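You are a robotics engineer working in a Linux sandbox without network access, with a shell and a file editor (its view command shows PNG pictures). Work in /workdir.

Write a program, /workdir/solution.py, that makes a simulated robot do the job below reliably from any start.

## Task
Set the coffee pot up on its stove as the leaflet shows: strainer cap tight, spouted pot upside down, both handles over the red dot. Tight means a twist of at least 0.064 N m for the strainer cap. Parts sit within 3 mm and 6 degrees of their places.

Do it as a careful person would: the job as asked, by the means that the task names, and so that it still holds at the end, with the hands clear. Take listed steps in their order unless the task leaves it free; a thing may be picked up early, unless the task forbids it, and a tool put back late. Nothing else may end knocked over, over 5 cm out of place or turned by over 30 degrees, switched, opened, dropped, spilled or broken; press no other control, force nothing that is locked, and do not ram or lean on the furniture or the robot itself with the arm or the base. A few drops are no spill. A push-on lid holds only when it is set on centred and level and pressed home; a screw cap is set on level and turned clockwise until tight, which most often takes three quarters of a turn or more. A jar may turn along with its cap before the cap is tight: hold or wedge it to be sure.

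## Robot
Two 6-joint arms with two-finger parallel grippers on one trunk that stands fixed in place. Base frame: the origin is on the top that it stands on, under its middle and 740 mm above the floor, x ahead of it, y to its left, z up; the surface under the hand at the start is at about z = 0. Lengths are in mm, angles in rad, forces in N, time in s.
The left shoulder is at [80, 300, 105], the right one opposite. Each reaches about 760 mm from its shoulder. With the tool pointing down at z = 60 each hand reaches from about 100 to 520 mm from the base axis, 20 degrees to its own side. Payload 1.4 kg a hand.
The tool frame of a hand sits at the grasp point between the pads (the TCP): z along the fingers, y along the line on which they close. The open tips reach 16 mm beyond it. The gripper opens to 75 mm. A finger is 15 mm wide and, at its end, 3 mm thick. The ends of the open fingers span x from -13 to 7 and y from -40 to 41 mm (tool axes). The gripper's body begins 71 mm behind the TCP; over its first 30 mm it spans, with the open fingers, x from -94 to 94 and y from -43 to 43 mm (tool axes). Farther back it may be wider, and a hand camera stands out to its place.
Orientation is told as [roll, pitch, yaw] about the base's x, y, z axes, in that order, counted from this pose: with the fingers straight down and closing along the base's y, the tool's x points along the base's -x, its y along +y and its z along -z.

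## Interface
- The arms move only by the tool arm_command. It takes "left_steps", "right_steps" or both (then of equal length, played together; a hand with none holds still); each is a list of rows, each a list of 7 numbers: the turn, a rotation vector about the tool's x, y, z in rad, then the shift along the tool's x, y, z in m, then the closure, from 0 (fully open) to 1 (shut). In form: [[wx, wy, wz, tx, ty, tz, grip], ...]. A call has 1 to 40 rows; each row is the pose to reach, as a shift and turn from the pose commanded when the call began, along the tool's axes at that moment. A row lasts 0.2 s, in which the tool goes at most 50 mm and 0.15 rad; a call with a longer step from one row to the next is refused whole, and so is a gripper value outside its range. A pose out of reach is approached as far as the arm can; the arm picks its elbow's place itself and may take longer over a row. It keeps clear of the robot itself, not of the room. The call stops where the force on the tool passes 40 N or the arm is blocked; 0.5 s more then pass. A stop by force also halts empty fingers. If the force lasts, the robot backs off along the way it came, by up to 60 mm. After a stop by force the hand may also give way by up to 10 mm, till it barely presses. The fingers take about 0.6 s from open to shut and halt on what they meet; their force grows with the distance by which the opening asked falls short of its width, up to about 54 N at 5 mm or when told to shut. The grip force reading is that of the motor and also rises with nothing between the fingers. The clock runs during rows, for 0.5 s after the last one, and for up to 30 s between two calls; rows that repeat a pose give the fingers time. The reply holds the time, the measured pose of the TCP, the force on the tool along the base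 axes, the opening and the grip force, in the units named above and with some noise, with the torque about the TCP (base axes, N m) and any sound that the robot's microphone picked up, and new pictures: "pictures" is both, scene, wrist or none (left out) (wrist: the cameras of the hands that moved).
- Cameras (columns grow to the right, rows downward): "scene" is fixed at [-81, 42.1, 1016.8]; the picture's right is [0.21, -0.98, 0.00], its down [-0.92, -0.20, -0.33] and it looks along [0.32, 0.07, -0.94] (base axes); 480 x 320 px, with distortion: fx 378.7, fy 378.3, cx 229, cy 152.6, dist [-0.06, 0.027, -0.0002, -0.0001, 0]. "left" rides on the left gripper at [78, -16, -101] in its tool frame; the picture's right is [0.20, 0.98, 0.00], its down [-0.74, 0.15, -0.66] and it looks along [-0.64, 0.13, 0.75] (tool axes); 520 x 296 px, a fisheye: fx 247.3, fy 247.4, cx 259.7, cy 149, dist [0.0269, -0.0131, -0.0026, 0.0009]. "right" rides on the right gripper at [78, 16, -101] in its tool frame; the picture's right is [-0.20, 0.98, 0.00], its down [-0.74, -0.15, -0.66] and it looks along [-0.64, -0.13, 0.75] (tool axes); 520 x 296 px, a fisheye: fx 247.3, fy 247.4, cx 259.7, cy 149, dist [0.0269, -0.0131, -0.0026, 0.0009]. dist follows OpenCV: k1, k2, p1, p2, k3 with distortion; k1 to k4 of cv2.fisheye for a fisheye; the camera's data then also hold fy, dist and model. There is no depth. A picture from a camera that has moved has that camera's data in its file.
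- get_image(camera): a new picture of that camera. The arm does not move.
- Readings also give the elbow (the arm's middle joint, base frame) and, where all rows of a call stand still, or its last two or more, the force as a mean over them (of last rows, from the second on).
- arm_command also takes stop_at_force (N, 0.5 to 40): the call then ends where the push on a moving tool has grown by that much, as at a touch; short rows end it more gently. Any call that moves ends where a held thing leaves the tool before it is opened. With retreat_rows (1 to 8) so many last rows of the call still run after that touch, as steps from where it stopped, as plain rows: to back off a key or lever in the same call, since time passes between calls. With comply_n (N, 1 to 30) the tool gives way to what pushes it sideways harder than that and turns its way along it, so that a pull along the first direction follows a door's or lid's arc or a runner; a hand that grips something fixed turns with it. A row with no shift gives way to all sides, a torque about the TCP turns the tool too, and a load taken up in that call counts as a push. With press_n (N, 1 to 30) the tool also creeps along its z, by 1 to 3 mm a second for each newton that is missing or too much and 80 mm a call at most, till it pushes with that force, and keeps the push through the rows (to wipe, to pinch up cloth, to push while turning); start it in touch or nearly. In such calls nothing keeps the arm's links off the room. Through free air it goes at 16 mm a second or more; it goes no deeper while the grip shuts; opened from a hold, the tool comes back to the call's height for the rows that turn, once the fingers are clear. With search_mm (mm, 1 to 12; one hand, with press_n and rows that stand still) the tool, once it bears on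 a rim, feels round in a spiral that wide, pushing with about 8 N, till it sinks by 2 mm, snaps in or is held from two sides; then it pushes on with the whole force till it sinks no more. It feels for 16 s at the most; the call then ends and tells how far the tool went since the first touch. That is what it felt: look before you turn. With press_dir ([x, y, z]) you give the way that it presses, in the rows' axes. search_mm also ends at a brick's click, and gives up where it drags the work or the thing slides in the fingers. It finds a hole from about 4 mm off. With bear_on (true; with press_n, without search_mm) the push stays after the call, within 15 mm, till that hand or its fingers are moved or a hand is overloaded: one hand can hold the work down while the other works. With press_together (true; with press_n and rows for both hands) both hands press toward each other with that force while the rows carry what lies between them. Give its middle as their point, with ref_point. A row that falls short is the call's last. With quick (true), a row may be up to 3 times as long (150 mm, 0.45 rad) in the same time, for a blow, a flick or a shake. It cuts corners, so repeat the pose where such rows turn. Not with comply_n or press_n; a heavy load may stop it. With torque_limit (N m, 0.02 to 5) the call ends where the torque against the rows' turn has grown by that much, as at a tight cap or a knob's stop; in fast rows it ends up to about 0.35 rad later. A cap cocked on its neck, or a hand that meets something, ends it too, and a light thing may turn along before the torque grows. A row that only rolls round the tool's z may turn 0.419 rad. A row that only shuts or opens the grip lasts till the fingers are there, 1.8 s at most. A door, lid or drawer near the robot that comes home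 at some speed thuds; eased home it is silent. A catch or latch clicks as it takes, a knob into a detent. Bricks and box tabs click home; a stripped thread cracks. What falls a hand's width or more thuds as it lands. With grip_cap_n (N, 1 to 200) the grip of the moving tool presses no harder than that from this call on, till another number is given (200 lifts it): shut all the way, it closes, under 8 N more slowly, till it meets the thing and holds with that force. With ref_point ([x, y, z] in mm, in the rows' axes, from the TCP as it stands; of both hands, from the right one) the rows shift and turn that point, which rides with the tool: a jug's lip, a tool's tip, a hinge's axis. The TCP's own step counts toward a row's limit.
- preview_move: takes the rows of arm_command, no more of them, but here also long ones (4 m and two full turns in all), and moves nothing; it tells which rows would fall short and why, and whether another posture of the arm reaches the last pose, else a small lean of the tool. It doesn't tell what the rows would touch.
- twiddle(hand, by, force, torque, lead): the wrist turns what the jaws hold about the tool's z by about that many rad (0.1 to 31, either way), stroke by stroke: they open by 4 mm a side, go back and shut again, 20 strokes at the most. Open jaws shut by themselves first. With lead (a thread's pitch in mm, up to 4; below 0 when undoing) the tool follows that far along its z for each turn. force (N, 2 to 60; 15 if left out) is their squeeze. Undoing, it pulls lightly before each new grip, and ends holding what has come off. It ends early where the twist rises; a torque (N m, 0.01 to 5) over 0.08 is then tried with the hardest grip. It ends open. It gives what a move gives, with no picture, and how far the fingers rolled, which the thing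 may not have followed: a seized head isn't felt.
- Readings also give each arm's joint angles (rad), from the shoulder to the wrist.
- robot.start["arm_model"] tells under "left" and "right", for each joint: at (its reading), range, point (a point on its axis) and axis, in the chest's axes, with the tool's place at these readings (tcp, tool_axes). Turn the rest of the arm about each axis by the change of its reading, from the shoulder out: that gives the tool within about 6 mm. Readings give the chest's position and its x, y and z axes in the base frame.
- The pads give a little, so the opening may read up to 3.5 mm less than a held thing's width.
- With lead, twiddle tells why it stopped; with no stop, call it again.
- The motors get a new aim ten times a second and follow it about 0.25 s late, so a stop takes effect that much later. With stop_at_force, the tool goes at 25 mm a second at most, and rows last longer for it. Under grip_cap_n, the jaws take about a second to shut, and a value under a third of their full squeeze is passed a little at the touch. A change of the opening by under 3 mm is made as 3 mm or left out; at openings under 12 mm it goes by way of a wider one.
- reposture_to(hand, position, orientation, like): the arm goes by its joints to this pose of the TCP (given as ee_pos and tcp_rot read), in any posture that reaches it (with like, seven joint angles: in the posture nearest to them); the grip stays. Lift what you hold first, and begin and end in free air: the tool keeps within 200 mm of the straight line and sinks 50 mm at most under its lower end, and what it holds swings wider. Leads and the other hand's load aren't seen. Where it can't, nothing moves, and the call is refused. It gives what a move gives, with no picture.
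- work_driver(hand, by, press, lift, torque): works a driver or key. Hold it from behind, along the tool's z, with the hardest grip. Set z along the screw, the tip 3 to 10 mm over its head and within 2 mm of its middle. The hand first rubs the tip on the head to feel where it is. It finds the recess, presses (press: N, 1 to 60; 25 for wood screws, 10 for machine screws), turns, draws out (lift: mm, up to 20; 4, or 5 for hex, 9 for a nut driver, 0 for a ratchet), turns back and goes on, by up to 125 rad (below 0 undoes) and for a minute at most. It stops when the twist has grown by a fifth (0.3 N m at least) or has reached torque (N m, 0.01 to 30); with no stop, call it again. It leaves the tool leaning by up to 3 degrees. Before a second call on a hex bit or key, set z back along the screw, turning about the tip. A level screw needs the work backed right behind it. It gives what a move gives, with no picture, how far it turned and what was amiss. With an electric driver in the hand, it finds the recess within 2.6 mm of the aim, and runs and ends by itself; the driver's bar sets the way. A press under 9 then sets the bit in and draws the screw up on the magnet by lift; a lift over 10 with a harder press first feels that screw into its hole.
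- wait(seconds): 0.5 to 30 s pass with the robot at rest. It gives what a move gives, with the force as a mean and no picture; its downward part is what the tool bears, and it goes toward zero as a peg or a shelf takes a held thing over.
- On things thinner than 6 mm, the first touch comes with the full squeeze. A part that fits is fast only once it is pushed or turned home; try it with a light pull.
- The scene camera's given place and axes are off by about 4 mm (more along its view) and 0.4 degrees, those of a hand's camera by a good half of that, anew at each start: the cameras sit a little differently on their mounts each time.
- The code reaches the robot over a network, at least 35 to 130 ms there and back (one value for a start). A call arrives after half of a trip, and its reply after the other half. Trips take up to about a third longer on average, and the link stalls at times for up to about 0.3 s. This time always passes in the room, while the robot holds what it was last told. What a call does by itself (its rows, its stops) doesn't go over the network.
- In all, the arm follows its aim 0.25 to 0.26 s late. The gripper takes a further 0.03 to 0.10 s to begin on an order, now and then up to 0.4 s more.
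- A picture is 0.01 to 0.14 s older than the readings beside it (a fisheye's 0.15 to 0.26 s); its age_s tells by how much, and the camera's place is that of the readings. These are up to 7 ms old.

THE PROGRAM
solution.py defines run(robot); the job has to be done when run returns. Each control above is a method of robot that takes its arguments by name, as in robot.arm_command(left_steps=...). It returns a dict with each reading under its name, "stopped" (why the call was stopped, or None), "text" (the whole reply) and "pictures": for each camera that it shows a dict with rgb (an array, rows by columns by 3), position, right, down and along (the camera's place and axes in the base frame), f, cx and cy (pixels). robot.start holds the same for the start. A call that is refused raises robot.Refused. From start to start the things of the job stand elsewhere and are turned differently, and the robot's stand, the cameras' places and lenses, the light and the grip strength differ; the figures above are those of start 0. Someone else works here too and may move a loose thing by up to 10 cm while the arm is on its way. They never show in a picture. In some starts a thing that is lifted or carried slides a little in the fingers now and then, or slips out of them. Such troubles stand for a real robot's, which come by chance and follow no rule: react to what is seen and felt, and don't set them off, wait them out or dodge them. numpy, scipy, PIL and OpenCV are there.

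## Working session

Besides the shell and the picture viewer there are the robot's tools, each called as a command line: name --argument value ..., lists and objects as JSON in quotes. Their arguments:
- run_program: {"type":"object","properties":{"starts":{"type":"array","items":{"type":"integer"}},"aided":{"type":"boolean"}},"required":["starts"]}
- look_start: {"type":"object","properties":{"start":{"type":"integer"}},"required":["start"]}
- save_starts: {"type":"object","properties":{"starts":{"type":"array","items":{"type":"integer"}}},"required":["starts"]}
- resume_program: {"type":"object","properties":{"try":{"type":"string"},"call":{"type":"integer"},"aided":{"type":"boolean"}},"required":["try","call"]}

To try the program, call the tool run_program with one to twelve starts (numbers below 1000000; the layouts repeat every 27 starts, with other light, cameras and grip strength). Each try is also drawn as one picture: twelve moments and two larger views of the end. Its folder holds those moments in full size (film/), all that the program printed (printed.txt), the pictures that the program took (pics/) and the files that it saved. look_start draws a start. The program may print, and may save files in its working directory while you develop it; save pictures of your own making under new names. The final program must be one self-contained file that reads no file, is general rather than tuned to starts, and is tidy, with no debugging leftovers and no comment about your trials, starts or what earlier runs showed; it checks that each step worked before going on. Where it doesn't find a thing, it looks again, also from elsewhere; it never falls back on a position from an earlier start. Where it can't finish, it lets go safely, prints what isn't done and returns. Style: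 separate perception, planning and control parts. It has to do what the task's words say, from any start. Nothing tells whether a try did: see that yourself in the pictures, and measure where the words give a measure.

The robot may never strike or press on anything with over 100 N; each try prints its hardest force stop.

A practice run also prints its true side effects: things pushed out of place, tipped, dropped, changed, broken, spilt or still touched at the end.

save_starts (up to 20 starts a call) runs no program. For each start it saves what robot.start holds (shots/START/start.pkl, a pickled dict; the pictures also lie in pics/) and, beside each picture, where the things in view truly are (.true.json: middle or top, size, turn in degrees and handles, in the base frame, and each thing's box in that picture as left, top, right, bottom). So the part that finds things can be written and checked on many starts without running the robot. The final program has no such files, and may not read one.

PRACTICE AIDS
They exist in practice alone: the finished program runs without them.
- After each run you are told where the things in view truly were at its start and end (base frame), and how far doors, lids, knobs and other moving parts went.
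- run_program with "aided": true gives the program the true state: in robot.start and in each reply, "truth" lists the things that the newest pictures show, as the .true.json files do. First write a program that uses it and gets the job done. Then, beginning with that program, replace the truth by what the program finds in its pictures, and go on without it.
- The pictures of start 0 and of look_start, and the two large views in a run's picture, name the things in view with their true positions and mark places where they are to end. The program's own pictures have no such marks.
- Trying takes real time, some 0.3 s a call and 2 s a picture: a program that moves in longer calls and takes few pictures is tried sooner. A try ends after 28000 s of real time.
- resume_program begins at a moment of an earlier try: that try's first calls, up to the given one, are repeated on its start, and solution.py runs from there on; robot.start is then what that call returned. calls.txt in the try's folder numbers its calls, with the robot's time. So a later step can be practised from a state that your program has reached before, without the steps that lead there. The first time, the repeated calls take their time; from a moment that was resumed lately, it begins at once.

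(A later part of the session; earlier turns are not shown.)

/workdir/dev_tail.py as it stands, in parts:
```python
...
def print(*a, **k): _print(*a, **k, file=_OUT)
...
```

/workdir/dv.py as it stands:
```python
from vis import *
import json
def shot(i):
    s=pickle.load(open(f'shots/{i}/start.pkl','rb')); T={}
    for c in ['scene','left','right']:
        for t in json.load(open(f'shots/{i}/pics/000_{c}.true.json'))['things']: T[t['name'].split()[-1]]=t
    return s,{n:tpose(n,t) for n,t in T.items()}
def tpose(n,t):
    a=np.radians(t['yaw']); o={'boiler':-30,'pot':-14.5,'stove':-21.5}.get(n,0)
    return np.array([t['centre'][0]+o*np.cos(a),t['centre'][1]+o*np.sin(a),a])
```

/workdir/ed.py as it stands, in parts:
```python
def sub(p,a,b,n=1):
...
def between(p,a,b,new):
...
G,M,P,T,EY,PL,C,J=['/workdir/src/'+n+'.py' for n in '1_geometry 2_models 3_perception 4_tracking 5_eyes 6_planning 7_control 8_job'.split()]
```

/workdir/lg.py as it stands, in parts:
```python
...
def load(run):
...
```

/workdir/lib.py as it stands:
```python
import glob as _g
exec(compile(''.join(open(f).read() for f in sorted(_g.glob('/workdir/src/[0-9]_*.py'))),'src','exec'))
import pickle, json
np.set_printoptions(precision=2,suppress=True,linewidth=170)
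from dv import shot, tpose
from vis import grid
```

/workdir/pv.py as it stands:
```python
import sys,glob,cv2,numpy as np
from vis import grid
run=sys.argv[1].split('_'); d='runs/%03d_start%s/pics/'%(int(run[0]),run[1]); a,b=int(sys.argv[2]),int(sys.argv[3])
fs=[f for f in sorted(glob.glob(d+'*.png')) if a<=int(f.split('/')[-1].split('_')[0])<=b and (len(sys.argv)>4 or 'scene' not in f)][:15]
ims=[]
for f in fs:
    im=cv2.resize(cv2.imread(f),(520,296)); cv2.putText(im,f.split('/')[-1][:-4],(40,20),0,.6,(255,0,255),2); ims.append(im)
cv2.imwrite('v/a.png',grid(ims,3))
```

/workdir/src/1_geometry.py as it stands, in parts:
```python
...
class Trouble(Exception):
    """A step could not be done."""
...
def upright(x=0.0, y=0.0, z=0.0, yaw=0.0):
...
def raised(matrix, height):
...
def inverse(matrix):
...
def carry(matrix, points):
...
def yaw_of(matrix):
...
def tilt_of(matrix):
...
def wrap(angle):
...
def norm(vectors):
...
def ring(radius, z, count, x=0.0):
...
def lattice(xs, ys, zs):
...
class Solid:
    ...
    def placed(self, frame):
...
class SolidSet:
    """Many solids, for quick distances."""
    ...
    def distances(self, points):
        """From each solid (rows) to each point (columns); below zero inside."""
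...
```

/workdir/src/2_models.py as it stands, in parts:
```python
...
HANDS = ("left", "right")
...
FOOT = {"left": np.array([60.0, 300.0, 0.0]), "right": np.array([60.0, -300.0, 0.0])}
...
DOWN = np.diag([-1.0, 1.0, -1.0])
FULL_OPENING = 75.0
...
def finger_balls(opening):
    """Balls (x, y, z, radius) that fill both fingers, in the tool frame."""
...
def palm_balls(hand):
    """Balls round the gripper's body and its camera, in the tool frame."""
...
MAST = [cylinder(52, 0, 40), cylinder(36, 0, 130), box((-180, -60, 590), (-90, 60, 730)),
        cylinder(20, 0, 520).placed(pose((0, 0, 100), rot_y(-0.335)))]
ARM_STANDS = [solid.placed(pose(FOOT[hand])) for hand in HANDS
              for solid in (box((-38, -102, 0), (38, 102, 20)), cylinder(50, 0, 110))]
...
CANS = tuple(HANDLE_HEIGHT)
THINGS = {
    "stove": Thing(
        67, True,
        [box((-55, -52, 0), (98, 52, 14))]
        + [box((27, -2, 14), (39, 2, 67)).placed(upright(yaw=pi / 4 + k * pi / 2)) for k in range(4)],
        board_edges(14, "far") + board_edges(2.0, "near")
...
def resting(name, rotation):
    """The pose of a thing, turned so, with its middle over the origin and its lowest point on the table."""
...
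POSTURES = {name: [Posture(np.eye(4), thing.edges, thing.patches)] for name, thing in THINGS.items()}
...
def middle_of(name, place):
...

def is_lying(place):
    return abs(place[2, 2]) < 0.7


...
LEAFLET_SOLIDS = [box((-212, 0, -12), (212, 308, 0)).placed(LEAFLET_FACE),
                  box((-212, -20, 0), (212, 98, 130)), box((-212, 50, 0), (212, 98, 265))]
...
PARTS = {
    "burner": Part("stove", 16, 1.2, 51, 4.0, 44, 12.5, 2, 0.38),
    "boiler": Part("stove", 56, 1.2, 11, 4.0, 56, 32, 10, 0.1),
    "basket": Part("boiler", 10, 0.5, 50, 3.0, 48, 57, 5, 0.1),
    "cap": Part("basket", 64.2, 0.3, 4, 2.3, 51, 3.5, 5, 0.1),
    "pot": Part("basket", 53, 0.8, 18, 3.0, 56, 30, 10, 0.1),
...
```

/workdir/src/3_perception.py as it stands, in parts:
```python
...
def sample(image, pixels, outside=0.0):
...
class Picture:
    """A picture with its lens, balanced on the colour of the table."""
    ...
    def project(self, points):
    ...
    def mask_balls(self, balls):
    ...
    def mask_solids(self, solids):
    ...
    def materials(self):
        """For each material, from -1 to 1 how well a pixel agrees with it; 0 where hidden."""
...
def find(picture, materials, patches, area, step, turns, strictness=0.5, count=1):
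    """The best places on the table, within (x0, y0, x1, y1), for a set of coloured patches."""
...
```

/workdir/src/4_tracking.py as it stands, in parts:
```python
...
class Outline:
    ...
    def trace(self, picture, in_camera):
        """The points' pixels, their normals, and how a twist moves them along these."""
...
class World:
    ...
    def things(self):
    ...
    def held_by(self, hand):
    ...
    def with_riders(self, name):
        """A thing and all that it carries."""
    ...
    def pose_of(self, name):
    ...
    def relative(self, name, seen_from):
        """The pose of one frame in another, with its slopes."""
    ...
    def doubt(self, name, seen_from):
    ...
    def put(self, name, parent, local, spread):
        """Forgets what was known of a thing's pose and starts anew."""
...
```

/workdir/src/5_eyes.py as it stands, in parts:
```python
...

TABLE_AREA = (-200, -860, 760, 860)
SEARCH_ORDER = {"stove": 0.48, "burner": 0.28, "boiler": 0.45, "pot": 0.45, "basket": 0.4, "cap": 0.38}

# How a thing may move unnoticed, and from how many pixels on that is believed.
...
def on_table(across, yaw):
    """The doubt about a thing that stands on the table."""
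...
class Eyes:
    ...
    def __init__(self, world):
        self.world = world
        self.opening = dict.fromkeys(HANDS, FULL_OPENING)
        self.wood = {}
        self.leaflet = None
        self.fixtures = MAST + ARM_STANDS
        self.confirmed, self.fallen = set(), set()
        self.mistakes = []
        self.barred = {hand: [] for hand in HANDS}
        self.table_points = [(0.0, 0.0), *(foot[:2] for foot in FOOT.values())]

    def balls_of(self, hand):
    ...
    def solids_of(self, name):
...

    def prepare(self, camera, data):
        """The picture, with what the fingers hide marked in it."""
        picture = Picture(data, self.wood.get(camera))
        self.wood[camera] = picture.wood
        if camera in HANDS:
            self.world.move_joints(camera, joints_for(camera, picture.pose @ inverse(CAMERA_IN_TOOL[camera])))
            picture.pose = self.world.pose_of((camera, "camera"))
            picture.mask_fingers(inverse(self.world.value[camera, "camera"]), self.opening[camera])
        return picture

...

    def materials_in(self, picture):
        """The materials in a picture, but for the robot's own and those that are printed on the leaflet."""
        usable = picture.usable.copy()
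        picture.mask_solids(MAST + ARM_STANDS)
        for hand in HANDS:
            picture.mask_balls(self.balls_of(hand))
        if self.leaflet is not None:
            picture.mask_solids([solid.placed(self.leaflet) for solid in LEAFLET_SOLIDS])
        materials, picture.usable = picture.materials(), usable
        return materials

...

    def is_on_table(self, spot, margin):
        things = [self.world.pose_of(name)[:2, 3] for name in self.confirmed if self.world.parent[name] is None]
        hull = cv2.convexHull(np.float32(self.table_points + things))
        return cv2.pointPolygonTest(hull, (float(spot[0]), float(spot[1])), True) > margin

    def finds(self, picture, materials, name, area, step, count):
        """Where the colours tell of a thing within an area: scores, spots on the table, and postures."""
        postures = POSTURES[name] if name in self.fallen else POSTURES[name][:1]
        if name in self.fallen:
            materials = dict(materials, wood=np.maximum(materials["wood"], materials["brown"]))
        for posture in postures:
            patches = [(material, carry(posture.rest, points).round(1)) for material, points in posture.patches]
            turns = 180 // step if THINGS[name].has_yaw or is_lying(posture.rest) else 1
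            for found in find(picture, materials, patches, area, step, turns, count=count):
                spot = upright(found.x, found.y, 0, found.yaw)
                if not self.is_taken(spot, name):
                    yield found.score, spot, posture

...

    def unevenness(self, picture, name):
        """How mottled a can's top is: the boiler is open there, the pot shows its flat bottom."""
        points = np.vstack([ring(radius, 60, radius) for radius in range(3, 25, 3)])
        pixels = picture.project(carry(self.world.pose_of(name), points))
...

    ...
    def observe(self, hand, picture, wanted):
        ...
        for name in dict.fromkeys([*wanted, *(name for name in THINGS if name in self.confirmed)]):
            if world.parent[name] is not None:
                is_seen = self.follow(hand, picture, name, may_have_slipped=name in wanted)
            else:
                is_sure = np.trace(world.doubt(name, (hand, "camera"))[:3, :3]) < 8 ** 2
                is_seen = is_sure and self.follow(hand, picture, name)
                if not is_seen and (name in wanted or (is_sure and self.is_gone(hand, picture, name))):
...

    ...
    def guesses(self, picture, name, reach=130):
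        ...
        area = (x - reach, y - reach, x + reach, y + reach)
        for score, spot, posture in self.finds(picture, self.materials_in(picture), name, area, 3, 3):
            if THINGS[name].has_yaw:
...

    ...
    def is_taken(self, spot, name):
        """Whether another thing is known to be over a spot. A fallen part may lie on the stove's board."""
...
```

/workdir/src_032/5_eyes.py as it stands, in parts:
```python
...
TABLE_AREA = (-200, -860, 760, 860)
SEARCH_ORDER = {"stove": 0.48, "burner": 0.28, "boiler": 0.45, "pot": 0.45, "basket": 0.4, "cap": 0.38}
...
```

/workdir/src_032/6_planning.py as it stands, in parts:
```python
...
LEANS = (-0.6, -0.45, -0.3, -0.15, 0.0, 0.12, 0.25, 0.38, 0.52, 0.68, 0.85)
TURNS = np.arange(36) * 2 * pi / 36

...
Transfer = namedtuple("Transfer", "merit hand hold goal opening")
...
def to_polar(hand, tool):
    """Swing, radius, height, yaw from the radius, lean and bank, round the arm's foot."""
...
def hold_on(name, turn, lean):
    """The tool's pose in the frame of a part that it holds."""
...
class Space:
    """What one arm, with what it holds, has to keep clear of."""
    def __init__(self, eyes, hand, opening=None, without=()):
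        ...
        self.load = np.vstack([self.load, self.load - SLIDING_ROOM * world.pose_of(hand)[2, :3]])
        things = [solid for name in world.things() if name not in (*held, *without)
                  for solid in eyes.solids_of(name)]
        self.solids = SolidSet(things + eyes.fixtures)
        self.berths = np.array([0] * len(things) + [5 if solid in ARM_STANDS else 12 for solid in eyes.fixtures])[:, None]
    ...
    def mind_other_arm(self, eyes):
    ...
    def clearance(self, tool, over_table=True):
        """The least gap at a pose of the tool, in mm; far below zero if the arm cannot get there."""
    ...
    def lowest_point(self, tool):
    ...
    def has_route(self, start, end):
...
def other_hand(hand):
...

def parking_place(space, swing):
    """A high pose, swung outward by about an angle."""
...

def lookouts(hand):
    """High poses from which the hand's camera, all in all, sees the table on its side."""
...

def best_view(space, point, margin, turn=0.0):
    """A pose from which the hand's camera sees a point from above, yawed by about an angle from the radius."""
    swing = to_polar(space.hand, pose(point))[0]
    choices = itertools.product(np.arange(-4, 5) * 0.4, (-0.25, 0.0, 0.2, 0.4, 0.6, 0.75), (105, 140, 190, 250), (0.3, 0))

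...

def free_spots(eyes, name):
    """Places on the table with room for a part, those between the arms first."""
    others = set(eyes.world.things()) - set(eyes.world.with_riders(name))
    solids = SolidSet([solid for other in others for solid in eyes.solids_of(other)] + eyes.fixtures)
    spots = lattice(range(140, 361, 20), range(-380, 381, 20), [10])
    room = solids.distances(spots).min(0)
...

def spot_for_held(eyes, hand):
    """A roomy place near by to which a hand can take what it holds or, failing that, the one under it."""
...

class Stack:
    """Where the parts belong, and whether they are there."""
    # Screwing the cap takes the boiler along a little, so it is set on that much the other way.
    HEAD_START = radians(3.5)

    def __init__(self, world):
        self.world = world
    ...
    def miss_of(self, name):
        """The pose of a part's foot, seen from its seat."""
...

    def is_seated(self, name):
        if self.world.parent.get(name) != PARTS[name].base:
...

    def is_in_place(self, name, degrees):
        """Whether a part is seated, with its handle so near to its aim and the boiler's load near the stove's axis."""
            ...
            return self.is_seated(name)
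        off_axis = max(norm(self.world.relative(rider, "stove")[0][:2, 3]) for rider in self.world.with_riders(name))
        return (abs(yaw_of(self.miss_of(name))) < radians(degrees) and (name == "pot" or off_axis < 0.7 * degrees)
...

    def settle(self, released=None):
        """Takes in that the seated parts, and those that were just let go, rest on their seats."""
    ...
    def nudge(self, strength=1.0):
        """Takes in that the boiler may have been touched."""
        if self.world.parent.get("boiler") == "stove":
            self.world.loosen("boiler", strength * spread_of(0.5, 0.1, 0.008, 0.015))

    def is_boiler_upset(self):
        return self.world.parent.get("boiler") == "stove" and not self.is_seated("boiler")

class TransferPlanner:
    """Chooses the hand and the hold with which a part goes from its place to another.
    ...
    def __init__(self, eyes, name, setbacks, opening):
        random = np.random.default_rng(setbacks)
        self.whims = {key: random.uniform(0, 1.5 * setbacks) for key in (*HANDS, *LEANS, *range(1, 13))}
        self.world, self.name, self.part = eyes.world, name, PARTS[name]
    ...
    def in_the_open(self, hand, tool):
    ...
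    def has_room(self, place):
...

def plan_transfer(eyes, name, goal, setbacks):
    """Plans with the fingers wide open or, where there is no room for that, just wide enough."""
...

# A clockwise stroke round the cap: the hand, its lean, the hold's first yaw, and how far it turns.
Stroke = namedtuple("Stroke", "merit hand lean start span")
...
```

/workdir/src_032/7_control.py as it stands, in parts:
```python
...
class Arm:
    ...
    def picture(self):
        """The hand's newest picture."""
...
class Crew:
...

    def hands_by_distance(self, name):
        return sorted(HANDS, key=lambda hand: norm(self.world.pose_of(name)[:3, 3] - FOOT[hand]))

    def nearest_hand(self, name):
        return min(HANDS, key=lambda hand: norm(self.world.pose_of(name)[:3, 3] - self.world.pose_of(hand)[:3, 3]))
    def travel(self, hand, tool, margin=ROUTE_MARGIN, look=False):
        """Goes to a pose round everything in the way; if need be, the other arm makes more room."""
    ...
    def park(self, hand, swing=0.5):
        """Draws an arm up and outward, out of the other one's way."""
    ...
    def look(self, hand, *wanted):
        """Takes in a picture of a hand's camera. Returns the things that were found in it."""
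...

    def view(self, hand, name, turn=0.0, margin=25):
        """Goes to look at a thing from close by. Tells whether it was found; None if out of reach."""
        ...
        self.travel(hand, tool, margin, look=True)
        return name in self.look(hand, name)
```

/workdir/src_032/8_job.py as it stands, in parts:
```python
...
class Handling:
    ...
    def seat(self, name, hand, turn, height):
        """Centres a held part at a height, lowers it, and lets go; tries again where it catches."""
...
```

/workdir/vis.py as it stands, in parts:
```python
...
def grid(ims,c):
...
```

```bash
cd /workdir && cat > t_40.py <<'E'
from lib import *
import sys
def pic(f):
    d=json.load(open(f+'.json')); d['rgb']=cv2.imread(f+'.png')[...,::-1]; return d
ims=[]
for k in ('000','006','129','132'):
    d=pic('runs/037_start40/pics/%s_scene'%k); p=Picture(d)
    M0=p.materials(); p.mask_solids(MAST+ARM_STANDS); M=p.materials()
    print(k,[(round(f.score,2),f.x,f.y) for f in find(p,M0,THINGS['cap'].patches,(-60,110,70,230),4,1)],[(round(f.score,2),f.x,f.y) for f in find(p,M,THINGS['cap'].patches,TABLE_AREA,4,1,count=5)])
    im=(d['rgb'][...,::-1]*(0.55+0.45*p.usable[...,None])).astype(np.uint8); ims.append(cv2.resize(im[100:300,60:360],None,fx=2.4,fy=2.4,interpolation=cv2.INTER_CUBIC))
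print(SolidSet(MAST+ARM_STANDS).distances(np.array([[7,172,30.]])).ravel())
cv2.imwrite('v/a.png',grid(ims,2))
E
python3 t_40.py; python3 - <<'E'
import sys; sys.path.insert(0,'/workdir')
import os; os.chdir('/workdir')
from lib import *
P={}
for i in range(67):
    s,T=shot(i)
    for n,v in T.items(): P[i%27,n]=v
A=np.array([v[:2] for (i,n),v in P.items() if n!='leaflet']); print(A.min(0),A.max(0))
print('dist to nearest foot',np.percentile([min(norm(a-FOOT[h][:2]) for h in HANDS) for a in A],[0,5,50,95,100]))
print('dist to stove',np.percentile([norm(v[:2]-P[i,'stove'][:2]) for (i,n),v in P.items() if n not in('leaflet','stove')],[0,5,50,95,100]))
print('dist to origin',np.percentile(norm(A),[0,5,50,95,100]))
print(sorted({tuple(np.round(shot(i)[0]['pictures']['scene']['position'],-2)) for i in range(67)}))
E
```

```text
000 [(0.32, np.int64(0), np.int64(170))] [(0.29, np.int64(0), np.int64(168)), (0.24, np.int64(144), np.int64(412)), (0.24, np.int64(636), np.int64(-16)), (0.22, np.int64(708), np.int64(-568)), (0.19, np.int64(144), np.int64(-276))]
006 [(0.32, np.int64(0), np.int64(170))] [(0.29, np.int64(0), np.int64(168)), (0.27, np.int64(492), np.int64(-32)), (0.26, np.int64(100), np.int64(28)), (0.24, np.int64(636), np.int64(-20)), (0.24, np.int64(708), np.int64(-568))]
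129 [(0.33, np.int64(0), np.int64(170))] [(0.29, np.int64(0), np.int64(168)), (0.25, np.int64(100), np.int64(24)), (0.23, np.int64(636), np.int64(-16)), (0.22, np.int64(708), np.int64(-568)), (0.18, np.int64(468), np.int64(360))]
132 [(0.32, np.int64(0), np.int64(170))] [(0.53, np.int64(284), np.int64(-80)), (0.29, np.int64(0), np.int64(168)), (0.27, np.int64(492), np.int64(-32)), (0.24, np.int64(636), np.int64(-16)), (0.24, np.int64(708), np.int64(-568))]
[120.142 136.142 579.269 167.397  31.639  88.539 370.439 424.966]
[  -1.    -510.224] [611.653 552.   ]
dist to nearest foot [ 95.005 143.217 294.361 429.984 563.648]
dist to stove [128.113 142.529 242.129 458.547 659.878]
dist to origin [113.952 169.673 357.953 597.251 739.525]
[(np.float64(-1000.0), np.float64(-1200.0), np.float64(1400.0)), (np.float64(-600.0), np.float64(700.0), np.float64(900.0)), (np.float64(-400.0), np.float64(-500.0), np.float64(600.0)), (np.float64(-300.0), np.float64(-700.0), np.float64(1000.0)), (np.float64(-300.0), np.float64(-500.0), np.float64(600.0)), (np.float64(-200.0), np.float64(-100.0), np.float64(1300.0)), (np.float64(-200.0), np.float64(-100.0), np.float64(1400.0)), (np.float64(-200.0), np.float64(300.0), np.float64(1400.0)), (np.float64(-200.0), np.float64(400.0), np.float64(900.0)), (np.float64(-100.0), np.float64(-700.0), np.float64(1100.0)), (np.float64(-100.0), np.float64(-500.0), np.float64(800.0)), (np.float64(-100.0), np.float64(-200.0), np.float64(1000.0)), (np.float64(-100.0), np.float64(-100.0), np.float64(1000.0)), (np.float64(-100.0), np.float64(-100.0), np.float64(1100.0)), (np.float64(-100.0), np.float64(-100.0), np.float64(1500.0)), (np.float64(-100.0), np.float64(0.0), np.float64(1000.0)), (np.float64(-100.0), np.float64(300.0), np.float64(1000.0)), (np.float64(-100.0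), np.float64(300.0), np.float64(1300.0)), (np.float64(-100.0), np.float64(400.0), np.float64(1400.0)), (np.float64(0.0), np.float64(-600.0), np.float64(1400.0)), (np.float64(0.0), np.float64(-200.0), np.float64(1000.0)), (np.float64(-0.0), np.float64(-100.0), np.float64(1000.0)), (np.float64(0.0), np.float64(-100.0), np.float64(1100.0)), (np.float64(-0.0), np.float64(0.0), np.float64(1000.0)), (np.float64(-0.0), np.float64(0.0), np.float64(1100.0)), (np.float64(-0.0), np.float64(0.0), np.float64(1400.0)), (np.float64(0.0), np.float64(100.0), np.float64(1100.0)), (np.float64(0.0), np.float64(300.0), np.float64(1000.0)), (np.float64(100.0), np.float64(-700.0), np.float64(1400.0)), (np.float64(100.0), np.float64(-200.0), np.float64(1000.0)), (np.float64(100.0), np.float64(-100.0), np.float64(1000.0)), (np.float64(100.0), np.float64(-100.0), np.float64(1100.0)), (np.float64(100.0), np.float64(0.0), np.float64(1000.0)), (np.float64(100.0), np.float64(100.0), np.float64(1100.0)), (np.float64(100.0), np.float64(200.0), np.float64(1100.0)), (np.float64(100.0), np.float64(400.0), np.float64(1000.0)), (np.float64(200.0), np.float64(-500.0), np.float64(1100.0)), (np.float64(200.0), np.float64(-200.0), np.float64(1000.0)), (np.float64(200.0), np.float64(300.0), np.float64(1200.0)), (np.float64(400.0), np.float64(-0.0), np.float64(1000.0)), (np.float64(500.0), np.float64(-100.0), np.float64(1100.0)), (np.float64(700.0), np.float64(-200.0), np.float64(1100.0))]
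```

View /workdir/v/a.png

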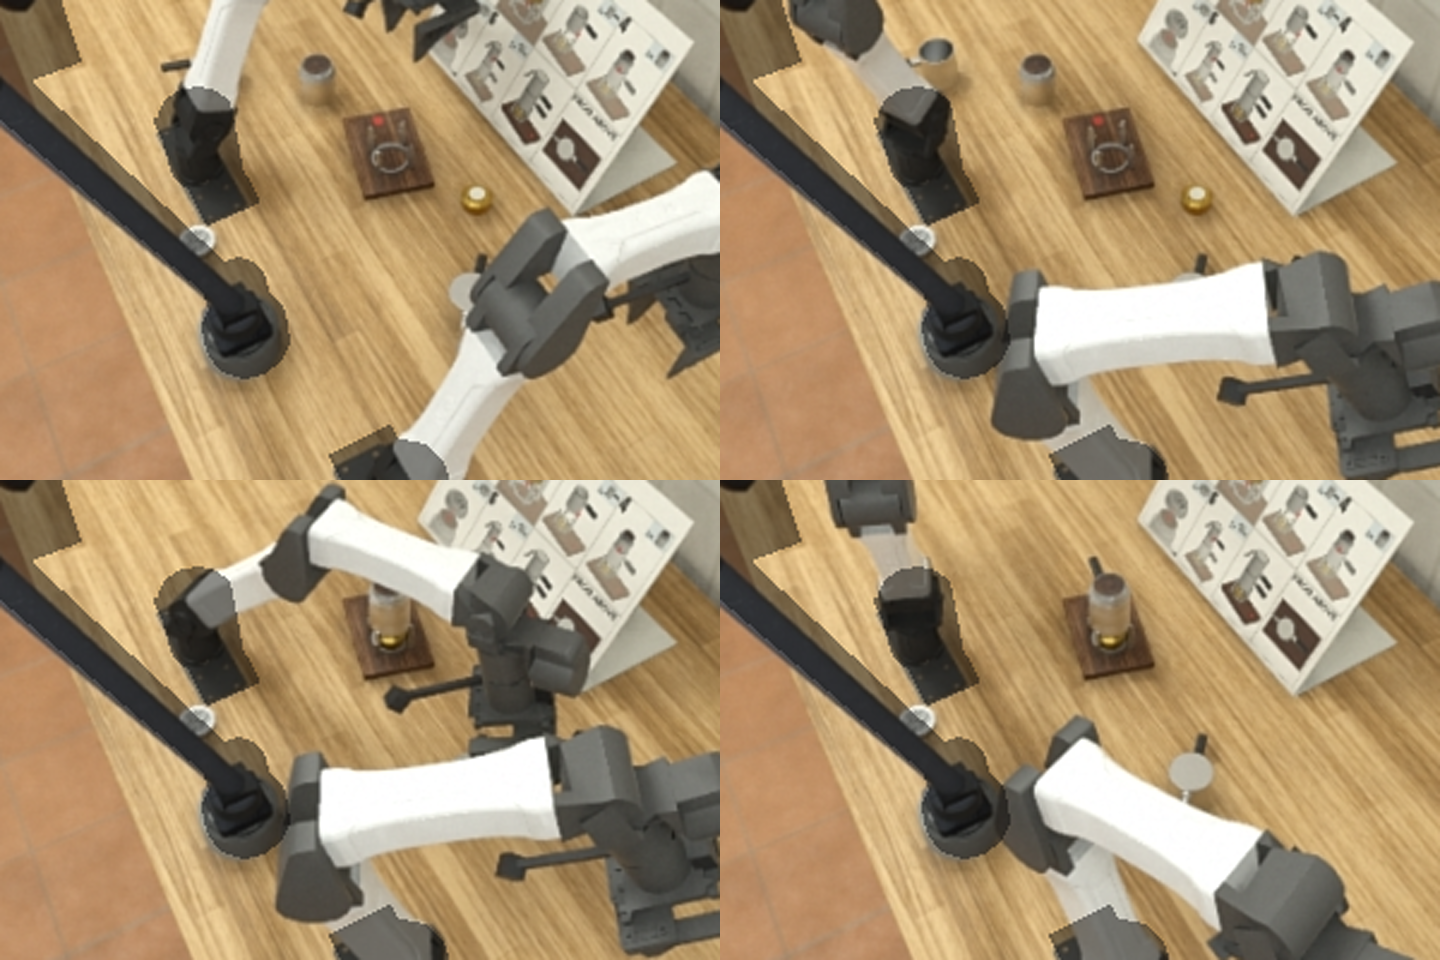

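```bash
cd /workdir && cat ed.py && cp -r src src_036
python3 - <<'E'
from ed import *
# ---------------- models
sub(M,'''def is_lying(place):
    return abs(place[2, 2]) < 0.7
''','''def is_upright(place):
    return tilt_of(place) < 0.2


def is_lying(place):
    return abs(place[2, 2]) < 0.7
''')
# ---------------- eyes
sub(EY,'''TABLE_AREA = (-200, -860, 760, 860)
''','''TABLE_AREA = (-200, -860, 760, 860)
TABLE_SPOTS = lattice(range(-60, 661, 20), range(-700, 701, 20), [0])
''')
sub(EY,'''        self.mistakes = []
        self.barred''','''        self.mistakes, self.ghosts = [], {}
        self.lost_at = np.array([300.0, 0.0, 0.0])
        self.barred''')
sub(EY,'''    def prepare(self, camera, data):''','''    def obstacles(self, without):
        """The solids of the things. A part that is missed on the stove is kept clear of till it is found."""
        return ([solid for name in self.world.things() if name not in without for solid in self.solids_of(name)]
                + [solid for name, solids in self.ghosts.items() if name not in self.confirmed for solid in solids])

    def prepare(self, camera, data):''')
between(EY,'    def materials_in(self, picture):','    def is_on_table(','''    def materials_in(self, picture, sought=None):
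        """The materials in a picture, but for those of the robot, the leaflet and the other known parts."""
        usable = picture.usable.copy()
        picture.mask_solids(MAST + ARM_STANDS)
        for hand in HANDS:
            picture.mask_balls(self.balls_of(hand))
        if self.leaflet is not None:
            picture.mask_solids([solid.placed(self.leaflet) for solid in LEAFLET_SOLIDS])
        for name in set(self.world.things()) - {"stove", *self.world.with_riders(sought or "stove")}:
            picture.mask_solids(self.solids_of(name))
        materials, picture.usable = picture.materials(), usable
        return materials

    def map_table(self, picture):
        """Notes and returns at which spots a picture shows bare table."""
        wood = sample(self.materials_in(picture)["wood"], picture.project(TABLE_SPOTS[:, None] + ring(20, 0, 12)))
        is_bare = wood.min(1) > 0.3
        is_near = (np.abs(TABLE_SPOTS - (270, 0, 0)) <= (210, 460, 0)).all(1)
        self.table_points += list(TABLE_SPOTS[is_bare & is_near, :2])
        return is_bare

''')
between(EY,'    def finds(self, picture, materials','    def unevenness(','''    def finds(self, picture, name, kinds, area, step, count):
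        """Where the colours tell of a thing within an area: scores, spots on the table, and postures."""
        materials, postures = self.materials_in(picture, name), [POSTURES[kind][0] for kind in kinds]
        if name in self.fallen:
            materials["wood"], postures = np.maximum(materials["wood"], materials["brown"]), POSTURES[name]
        for posture in postures:
            patches = [(material, carry(posture.rest, points).round(1)) for material, points in posture.patches]
            turns = 180 // step if THINGS[name].has_yaw or is_lying(posture.rest) else 1
            for found in find(picture, materials, patches, area, step, turns, count=count):
                spot = upright(found.x, found.y, 0, found.yaw)
                if not self.is_taken(spot, name):
                    yield found.score, spot, posture

    def scan(self, picture, area, doubt, strictness):
        """Searches an area for the things that are not known yet. From afar the two cans look alike."""
        fixtures = SolidSet(self.fixtures)
        for name in [name for name in SEARCH_ORDER if name not in self.world.things()]:
            kinds = CANS if name in CANS else [name]
            for score, spot, posture in sorted(self.finds(picture, name, kinds, area, 4, 5), key=lambda found: -found[0]):
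                is_mistake = any(other in kinds and norm(wrong - spot[:2, 3]) < 30 for other, wrong in self.mistakes)
                if (score > strictness * SEARCH_ORDER[name] and not is_mistake
                        and fixtures.distances(carry(spot, [(0, 0, 30)])).min() > 10):
                    self.world.put(name, None, spot @ posture.rest, on_table(doubt, 0.12))
                    break

    def lose(self, name):
        """Takes in that a thing is not where it was. A part may have fallen."""
        self.confirmed.discard(name)
        self.fallen |= {name} & set(PARTS)
        self.ghosts.pop(name, None)
        self.lost_at = self.world.pose_of(name)[:3, 3]

    def forget(self, name):
        """Gives up a thing's place. It is not taken to be there again."""
        self.mistakes.append((name, middle_of(name, self.world.pose_of(name))[:2]))
        for lost in reversed(self.world.with_riders(name)):
            if self.world.parent[lost] is not None:
                self.lose(lost)
                self.ghosts[lost] = self.solids_of(lost)
            del self.world.parent[lost]

''')
sub(EY,"self.finds(picture, self.materials_in(picture), name, area, 3, 3)","self.finds(picture, name, [name], area, 3, 3)")
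sub(EY,'''                is_sure = np.trace(world.doubt(name, (hand, "camera"))[:3, :3]) < 8 ** 2
''','''                is_sure = name in self.confirmed and np.trace(world.doubt(name, (hand, "camera"))[:3, :3]) < 8 ** 2
''')
sub(EY,'''            if world.parent[name] is not None:
                is_seen = self.follow''','''            if world.parent[name] is not None:
                is_seen = self.follow''')
# ---------------- planning
sub(PL,'''        things = [solid for name in world.things() if name not in (*held, *without)
                  for solid in eyes.solids_of(name)]
''','''        things = eyes.obstacles((*held, *without))
''')
between(PL,'def lookouts(hand):','def best_view(','')
sub(PL,'''def best_view(space, point, margin, turn=0.0):''','''def best_view(space, point, margin, turn=0.0, distances=(105, 140, 190, 250)):''')
sub(PL,"0.6, 0.75), (105, 140, 190, 250), (0.3, 0))","0.6, 0.75), distances, (0.3, 0))")
sub(PL,'''def free_spots(eyes, name):
    """Places on the table with room for a part, those between the arms first."""
    others = set(eyes.world.things()) - set(eyes.world.with_riders(name))
    solids = SolidSet([solid for other in others for solid in eyes.solids_of(other)] + eyes.fixtures)
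''','''class Search:
    """Keeps track of where on the table a missing thing may still be."""

    def __init__(self, eyes):
        self.eyes = eyes
        self.is_table, self.chances = np.zeros(len(TABLE_SPOTS), bool), np.ones(len(TABLE_SPOTS))

    def note(self, picture):
        is_bare = self.eyes.map_table(picture)
        self.is_table |= is_bare
        self.chances[is_bare] *= 0.1

    @staticmethod
    def blurred(values):
        grid = values.reshape(len(set(TABLE_SPOTS[:, 0])), -1).astype(float)
        return cv2.GaussianBlur(grid, (0, 0), 2.5).ravel()

    def next_spot(self):
        """The likeliest spot, which from then on counts as searched."""
        is_free = SolidSet(self.eyes.obstacles(()) + self.eyes.fixtures).distances(TABLE_SPOTS).min(0) > 20
        is_near_table = np.minimum(self.blurred(self.is_table) / 0.1 + 1e-4, 1)
        chances = self.chances * is_free * is_near_table * np.exp(-norm(TABLE_SPOTS - self.eyes.lost_at) / 250)
        spot = TABLE_SPOTS[np.argmax(chances * self.blurred(chances))]
        self.chances[norm(TABLE_SPOTS - spot) < 75] *= 0.1
        return spot


def free_spots(eyes, name):
    """Places on the table with room for a part, those between the arms first."""
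    solids = SolidSet(eyes.obstacles(eyes.world.with_riders(name)) + eyes.fixtures)
''')
between(PL,'def spot_for_held(eyes, hand):','class Stack:','''def spots_near(eyes, name):
    here = eyes.world.pose_of(name)[:3, 3]
    return sorted(free_spots(eyes, name), key=lambda spot: norm(spot[:3, 3] - here))[:8]


def spot_for_held(eyes, hand):
    """A roomy place near by to which a hand can take what it holds or, failing that, the one under it."""
    world, space = eyes.world, Space(eyes, hand).mind_other_arm(eyes)
    name = world.held_by(hand)
    here, hanging = world.pose_of(name), DOWN @ world.value[name][:3, :3]
    rest = resting(name, np.eye(3) if tilt_of(hanging) < MOST_LEAN else hanging)
    yaw = yaw_of(here @ inverse(rest))

    def tools(place):
        return [raised(place, height) @ inverse(world.value[name]) for height in (TransferPlanner.LIFT, 0, 60)]

    def room(place):
        return min(space.clearance(tool, over_table=False) for tool in tools(place))

    for spot in spots_near(eyes, name):
        places = (spot @ upright(yaw=yaw + turn) @ rest for turn in sorted(wrap(TURNS), key=abs))
        place = next((place for place in places if room(place) > 18), None)
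        if place is not None and space.has_route(world.pose_of(hand), tools(place)[0]):
            return place
    below = upright(*here[:2, 3], 0, yaw) @ rest
    if room(below) < -2 or not eyes.is_on_table(below[:3, 3], -30):
        raise Trouble(f"there is no room to put the {name} down")
    return below


def level(place):
    """The pose without its tilt, where that is slight."""
    return upright(*place[:3, 3], yaw_of(place)) if is_upright(place) else place


''')
sub(PL,'''TURNS = np.arange(36)''','''MOST_LEAN = 1.1
TURNS = np.arange(36)''')
sub(PL,'''    HEAD_START = radians(3.5)
''','''    HEAD_START = radians(3.5)
    COVERS = {"burner": "boiler", "boiler": "pot", "basket": "cap", "cap": "pot"}
''')
between(PL,'    def is_seated(self, name):','    def is_in_place(','''    def is_on(self, name):
        return name in PARTS and self.world.parent.get(name) == PARTS[name].base

    def is_seated(self, name):
        """Whether a part rests on its seat. One that is covered was seen to do so before."""
        if not self.is_on(name) or self.is_on(self.COVERS.get(name)):
            return self.is_on(name)
        miss = self.miss_of(name)
        return norm(miss[:2, 3]) < 2.8 and miss[2, 3] < 2.0 and tilt_of(miss) < radians(3.5)

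    def off_axis(self):
        """How far the boiler, or a part on it, is from the stove's axis."""
        return max(norm(self.world.relative(name, "stove")[0][:2, 3]) for name in self.world.with_riders("boiler"))

    def off_dot(self, name):
        return abs(yaw_of(self.world.relative(name, "stove")[0]))

''')
between(PL,'        off_axis = max(norm(self.world.relative(rider','    def settle(','''        return (abs(yaw_of(self.miss_of(name))) < radians(degrees) and self.off_dot(name) < radians(5)
                and (name == "pot" or self.off_axis() < 0.7 * degrees))

''')
sub(PL,'''        if self.world.parent.get("boiler") == "stove":
            self.world.loosen''','''        if self.is_on("boiler"):
            self.world.loosen''')
sub(PL,'''        return self.world.parent.get("boiler") == "stove" and not self.is_seated("boiler")''','''        return self.is_on("boiler") and not self.is_seated("boiler")''')
between(PL,'def plan_transfer(eyes','# A clockwise stroke','''class AsidePlanner(TransferPlanner):
    """Plans a move that stands a part on a free spot, however it rests now.

    Where the hand cannot turn it that far, the part is laid where it can be stood up next time.
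    """

    # Tilts about the fingers' closing line with which a part is let go: it stands, rocks upright, or lies.
    TILTS = ((0,), (0.25, -0.25), (pi / 2, -pi / 2), (1.9, -1.9, 1.25, -1.25))

    def own_holds(self):
        """Holds from all sides in which the fingers touch only the part's round wall, with a merit each."""
        solids, holds = THINGS[self.name].solids, []
        whole, extras = SolidSet(solids), SolidSet(solids[1:] or solids)
        closed, palm = finger_balls(self.part.width), np.vstack([palm_balls(hand) for hand in HANDS])
        on_the_way = np.vstack([finger_balls(self.opening) - (0, 0, back, 0) for back in (0, 10, 22)] + [palm])
        for turn, lean, lower in itertools.product(TURNS, np.arange(-15, 16) * 0.2, np.arange(0, self.part.tip_height, 11)[:4]):
            hold = raised(hold_on(self.name, turn, lean), -lower)
            gap = min((extras.distances(carry(hold, closed[:, :3])) - closed[:, 3]).min() if solids[1:] else 8,
                      (whole.distances(carry(hold, on_the_way[:, :3])) - on_the_way[:, 3]).min())
            if gap > 2.5 and 6 < hold[2, 3] + 5 * hold[2, 2] < THINGS[self.name].height + 4:
                holds.append((hold, min(gap, 8) - lower / 8 + self.random.uniform(0, 2 * self.setbacks)))
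        return holds

    def merit_at(self, hand, tool):
        """The merit of a pose of the open hand over the table; None if it cannot be taken."""
        if tool[2, 2] > -cos(MOST_LEAN) or abs(tool[2, 1]) > 0.6 or self.wide[hand].lowest_point(tool) < 4:
            return None
        merit = self.in_the_open(hand, tool)
        return merit and merit - 12 * abs(tool[2, 1]) - 4 * tool[2, 0] ** 2

    def picks(self, place, holds):
        for (hold, liking), hand in itertools.product(holds, HANDS):
            merit = self.merit_at(hand, place @ hold)
            if merit is not None:
                yield Transfer(merit + liking + self.whims[hand], hand, hold, None, self.opening)

    def can_be_stood_up(self, place):
        holds = [(hold, liking) for hold, liking in self.holds if tilt_of(hold[:3, :3] @ DOWN) < MOST_LEAN]
        return any(pick.merit > 10 for pick in self.picks(place, holds))

    def goals(self, pick, tilts, spots):
        """Places at which a hand can let the part go with one of these tilts."""
        for tilt in tilts:
            rest, lying = (resting(self.name, cv2.Rodrigues(angle * pick.hold[:3, 1])[0])
                           for angle in (tilt, np.sign(tilt) * pi / 2))
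            for spot, yaw in itertools.product(spots, (0, 0.5, -0.5, 1, -1, 1.5, -1.5)):
                spot = spot @ upright(yaw=yaw - to_polar(pick.hand, spot @ rest @ pick.hold)[3])
                if ((self.merit_at(pick.hand, spot @ rest @ pick.hold) or 0) > 3 and self.has_room(spot @ rest)
                        and (abs(tilt) < 1 or self.can_be_stood_up(spot @ lying))):
                    yield spot @ rest

    def plan(self, _=None):
        picks = sorted(self.picks(level(self.world.pose_of(self.name)), self.holds), key=lambda pick: -pick.merit)
        spots = spots_near(self.eyes, self.name)
        for tilts, pick in itertools.product(self.TILTS, picks):
            for goal in self.goals(pick, tilts, spots):
                return pick._replace(goal=goal), False
        return None, False


def plan_transfer(planner, eyes, name, setbacks, goal=None):
    """Plans with the fingers wide open or, where there is no room for that, just wide enough."""
    for opening in (FULL_OPENING, PARTS[name].width + 10):
        transfer, is_direct = planner(eyes, name, setbacks, opening).plan(goal)
        if transfer is not None:
            return transfer, is_direct
    raise Trouble(f"no hand can move the {name} to where it has to go")


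''')
sub(PL,'''        random = np.random.default_rng(setbacks)
        self.whims = {key: random.uniform(''','''        self.random, self.setbacks = np.random.default_rng(setbacks), setbacks
        self.whims = {key: self.random.uniform(''')
# ---------------- control
between(C,'    def hands_by_distance(','    def nearest_hand(','')
between(C,'    def view(self, hand, name','NOTHING' if 0 else '        return name in self.look(hand, name)\n','''    def face(self, hand, point, margin, **choices):
        """Brings a hand's camera over a point. Tells whether that was possible."""
        self.park(other_hand(hand))
        tool = best_view(self.space(hand), point, margin, **choices)
        if tool is not None:
            self.travel(hand, tool, margin, look=True)
        return tool is not None

    def sees(self, hand, name):
        """Looks for a thing, which may show itself or by what it carries."""
        return bool(self.look(hand, name) & set(self.world.with_riders(name)))

    def view(self, hand, name, turn, margin):
        """Goes to look at a thing from close by. Tells whether it was found."""
''')
sub(C,'        return name in self.look(hand, name)\n','        return self.face(hand, middle_of(name, self.world.pose_of(name)), margin, turn=turn) and self.sees(hand, name)\n')
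sub(PL,'''def parking_place(''','''def hands_near(point):
    return sorted(HANDS, key=lambda hand: norm(point - FOOT[hand]))


def parking_place(''')
E
tail -25 src/7_control.py
```

```text
def sub(p,a,b,n=1):
    s=open(p).read(); assert s.count(a)>=1,(p,a); open(p,'w').write(s.replace(a,b) if n==0 else s.replace(a,b,n))
def between(p,a,b,new):
    s=open(p).read(); i=s.index(a); j=s.index(b,i) if b else len(s); open(p,'w').write(s[:i]+new+s[j:])
G,M,P,T,EY,PL,C,J=['/workdir/src/'+n+'.py' for n in '1_geometry 2_models 3_perception 4_tracking 5_eyes 6_planning 7_control 8_job'.split()]
                route = space.route(arm.tool, tool, ROUTE_MARGIN / 2)
            arm.follow(route, BRISK)

    def look(self, hand, *wanted):
        """Takes in a picture of a hand's camera. Returns the things that were found in it."""
        self.last_picture = self.arms[hand].picture()
        return self.eyes.observe(hand, self.last_picture, wanted)

    def face(self, hand, point, margin, **choices):
        """Brings a hand's camera over a point. Tells whether that was possible."""
        self.park(other_hand(hand))
        tool = best_view(self.space(hand), point, margin, **choices)
        if tool is not None:
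            self.travel(hand, tool, margin, look=True)
        return tool is not None

    def sees(self, hand, name):
        """Looks for a thing, which may show itself or by what it carries."""
        return bool(self.look(hand, name) & set(self.world.with_riders(name)))

    def view(self, hand, name, turn, margin):
        """Goes to look at a thing from close by. Tells whether it was found."""
        return self.face(hand, middle_of(name, self.world.pose_of(name)), margin, turn=turn) and self.sees(hand, name)
```

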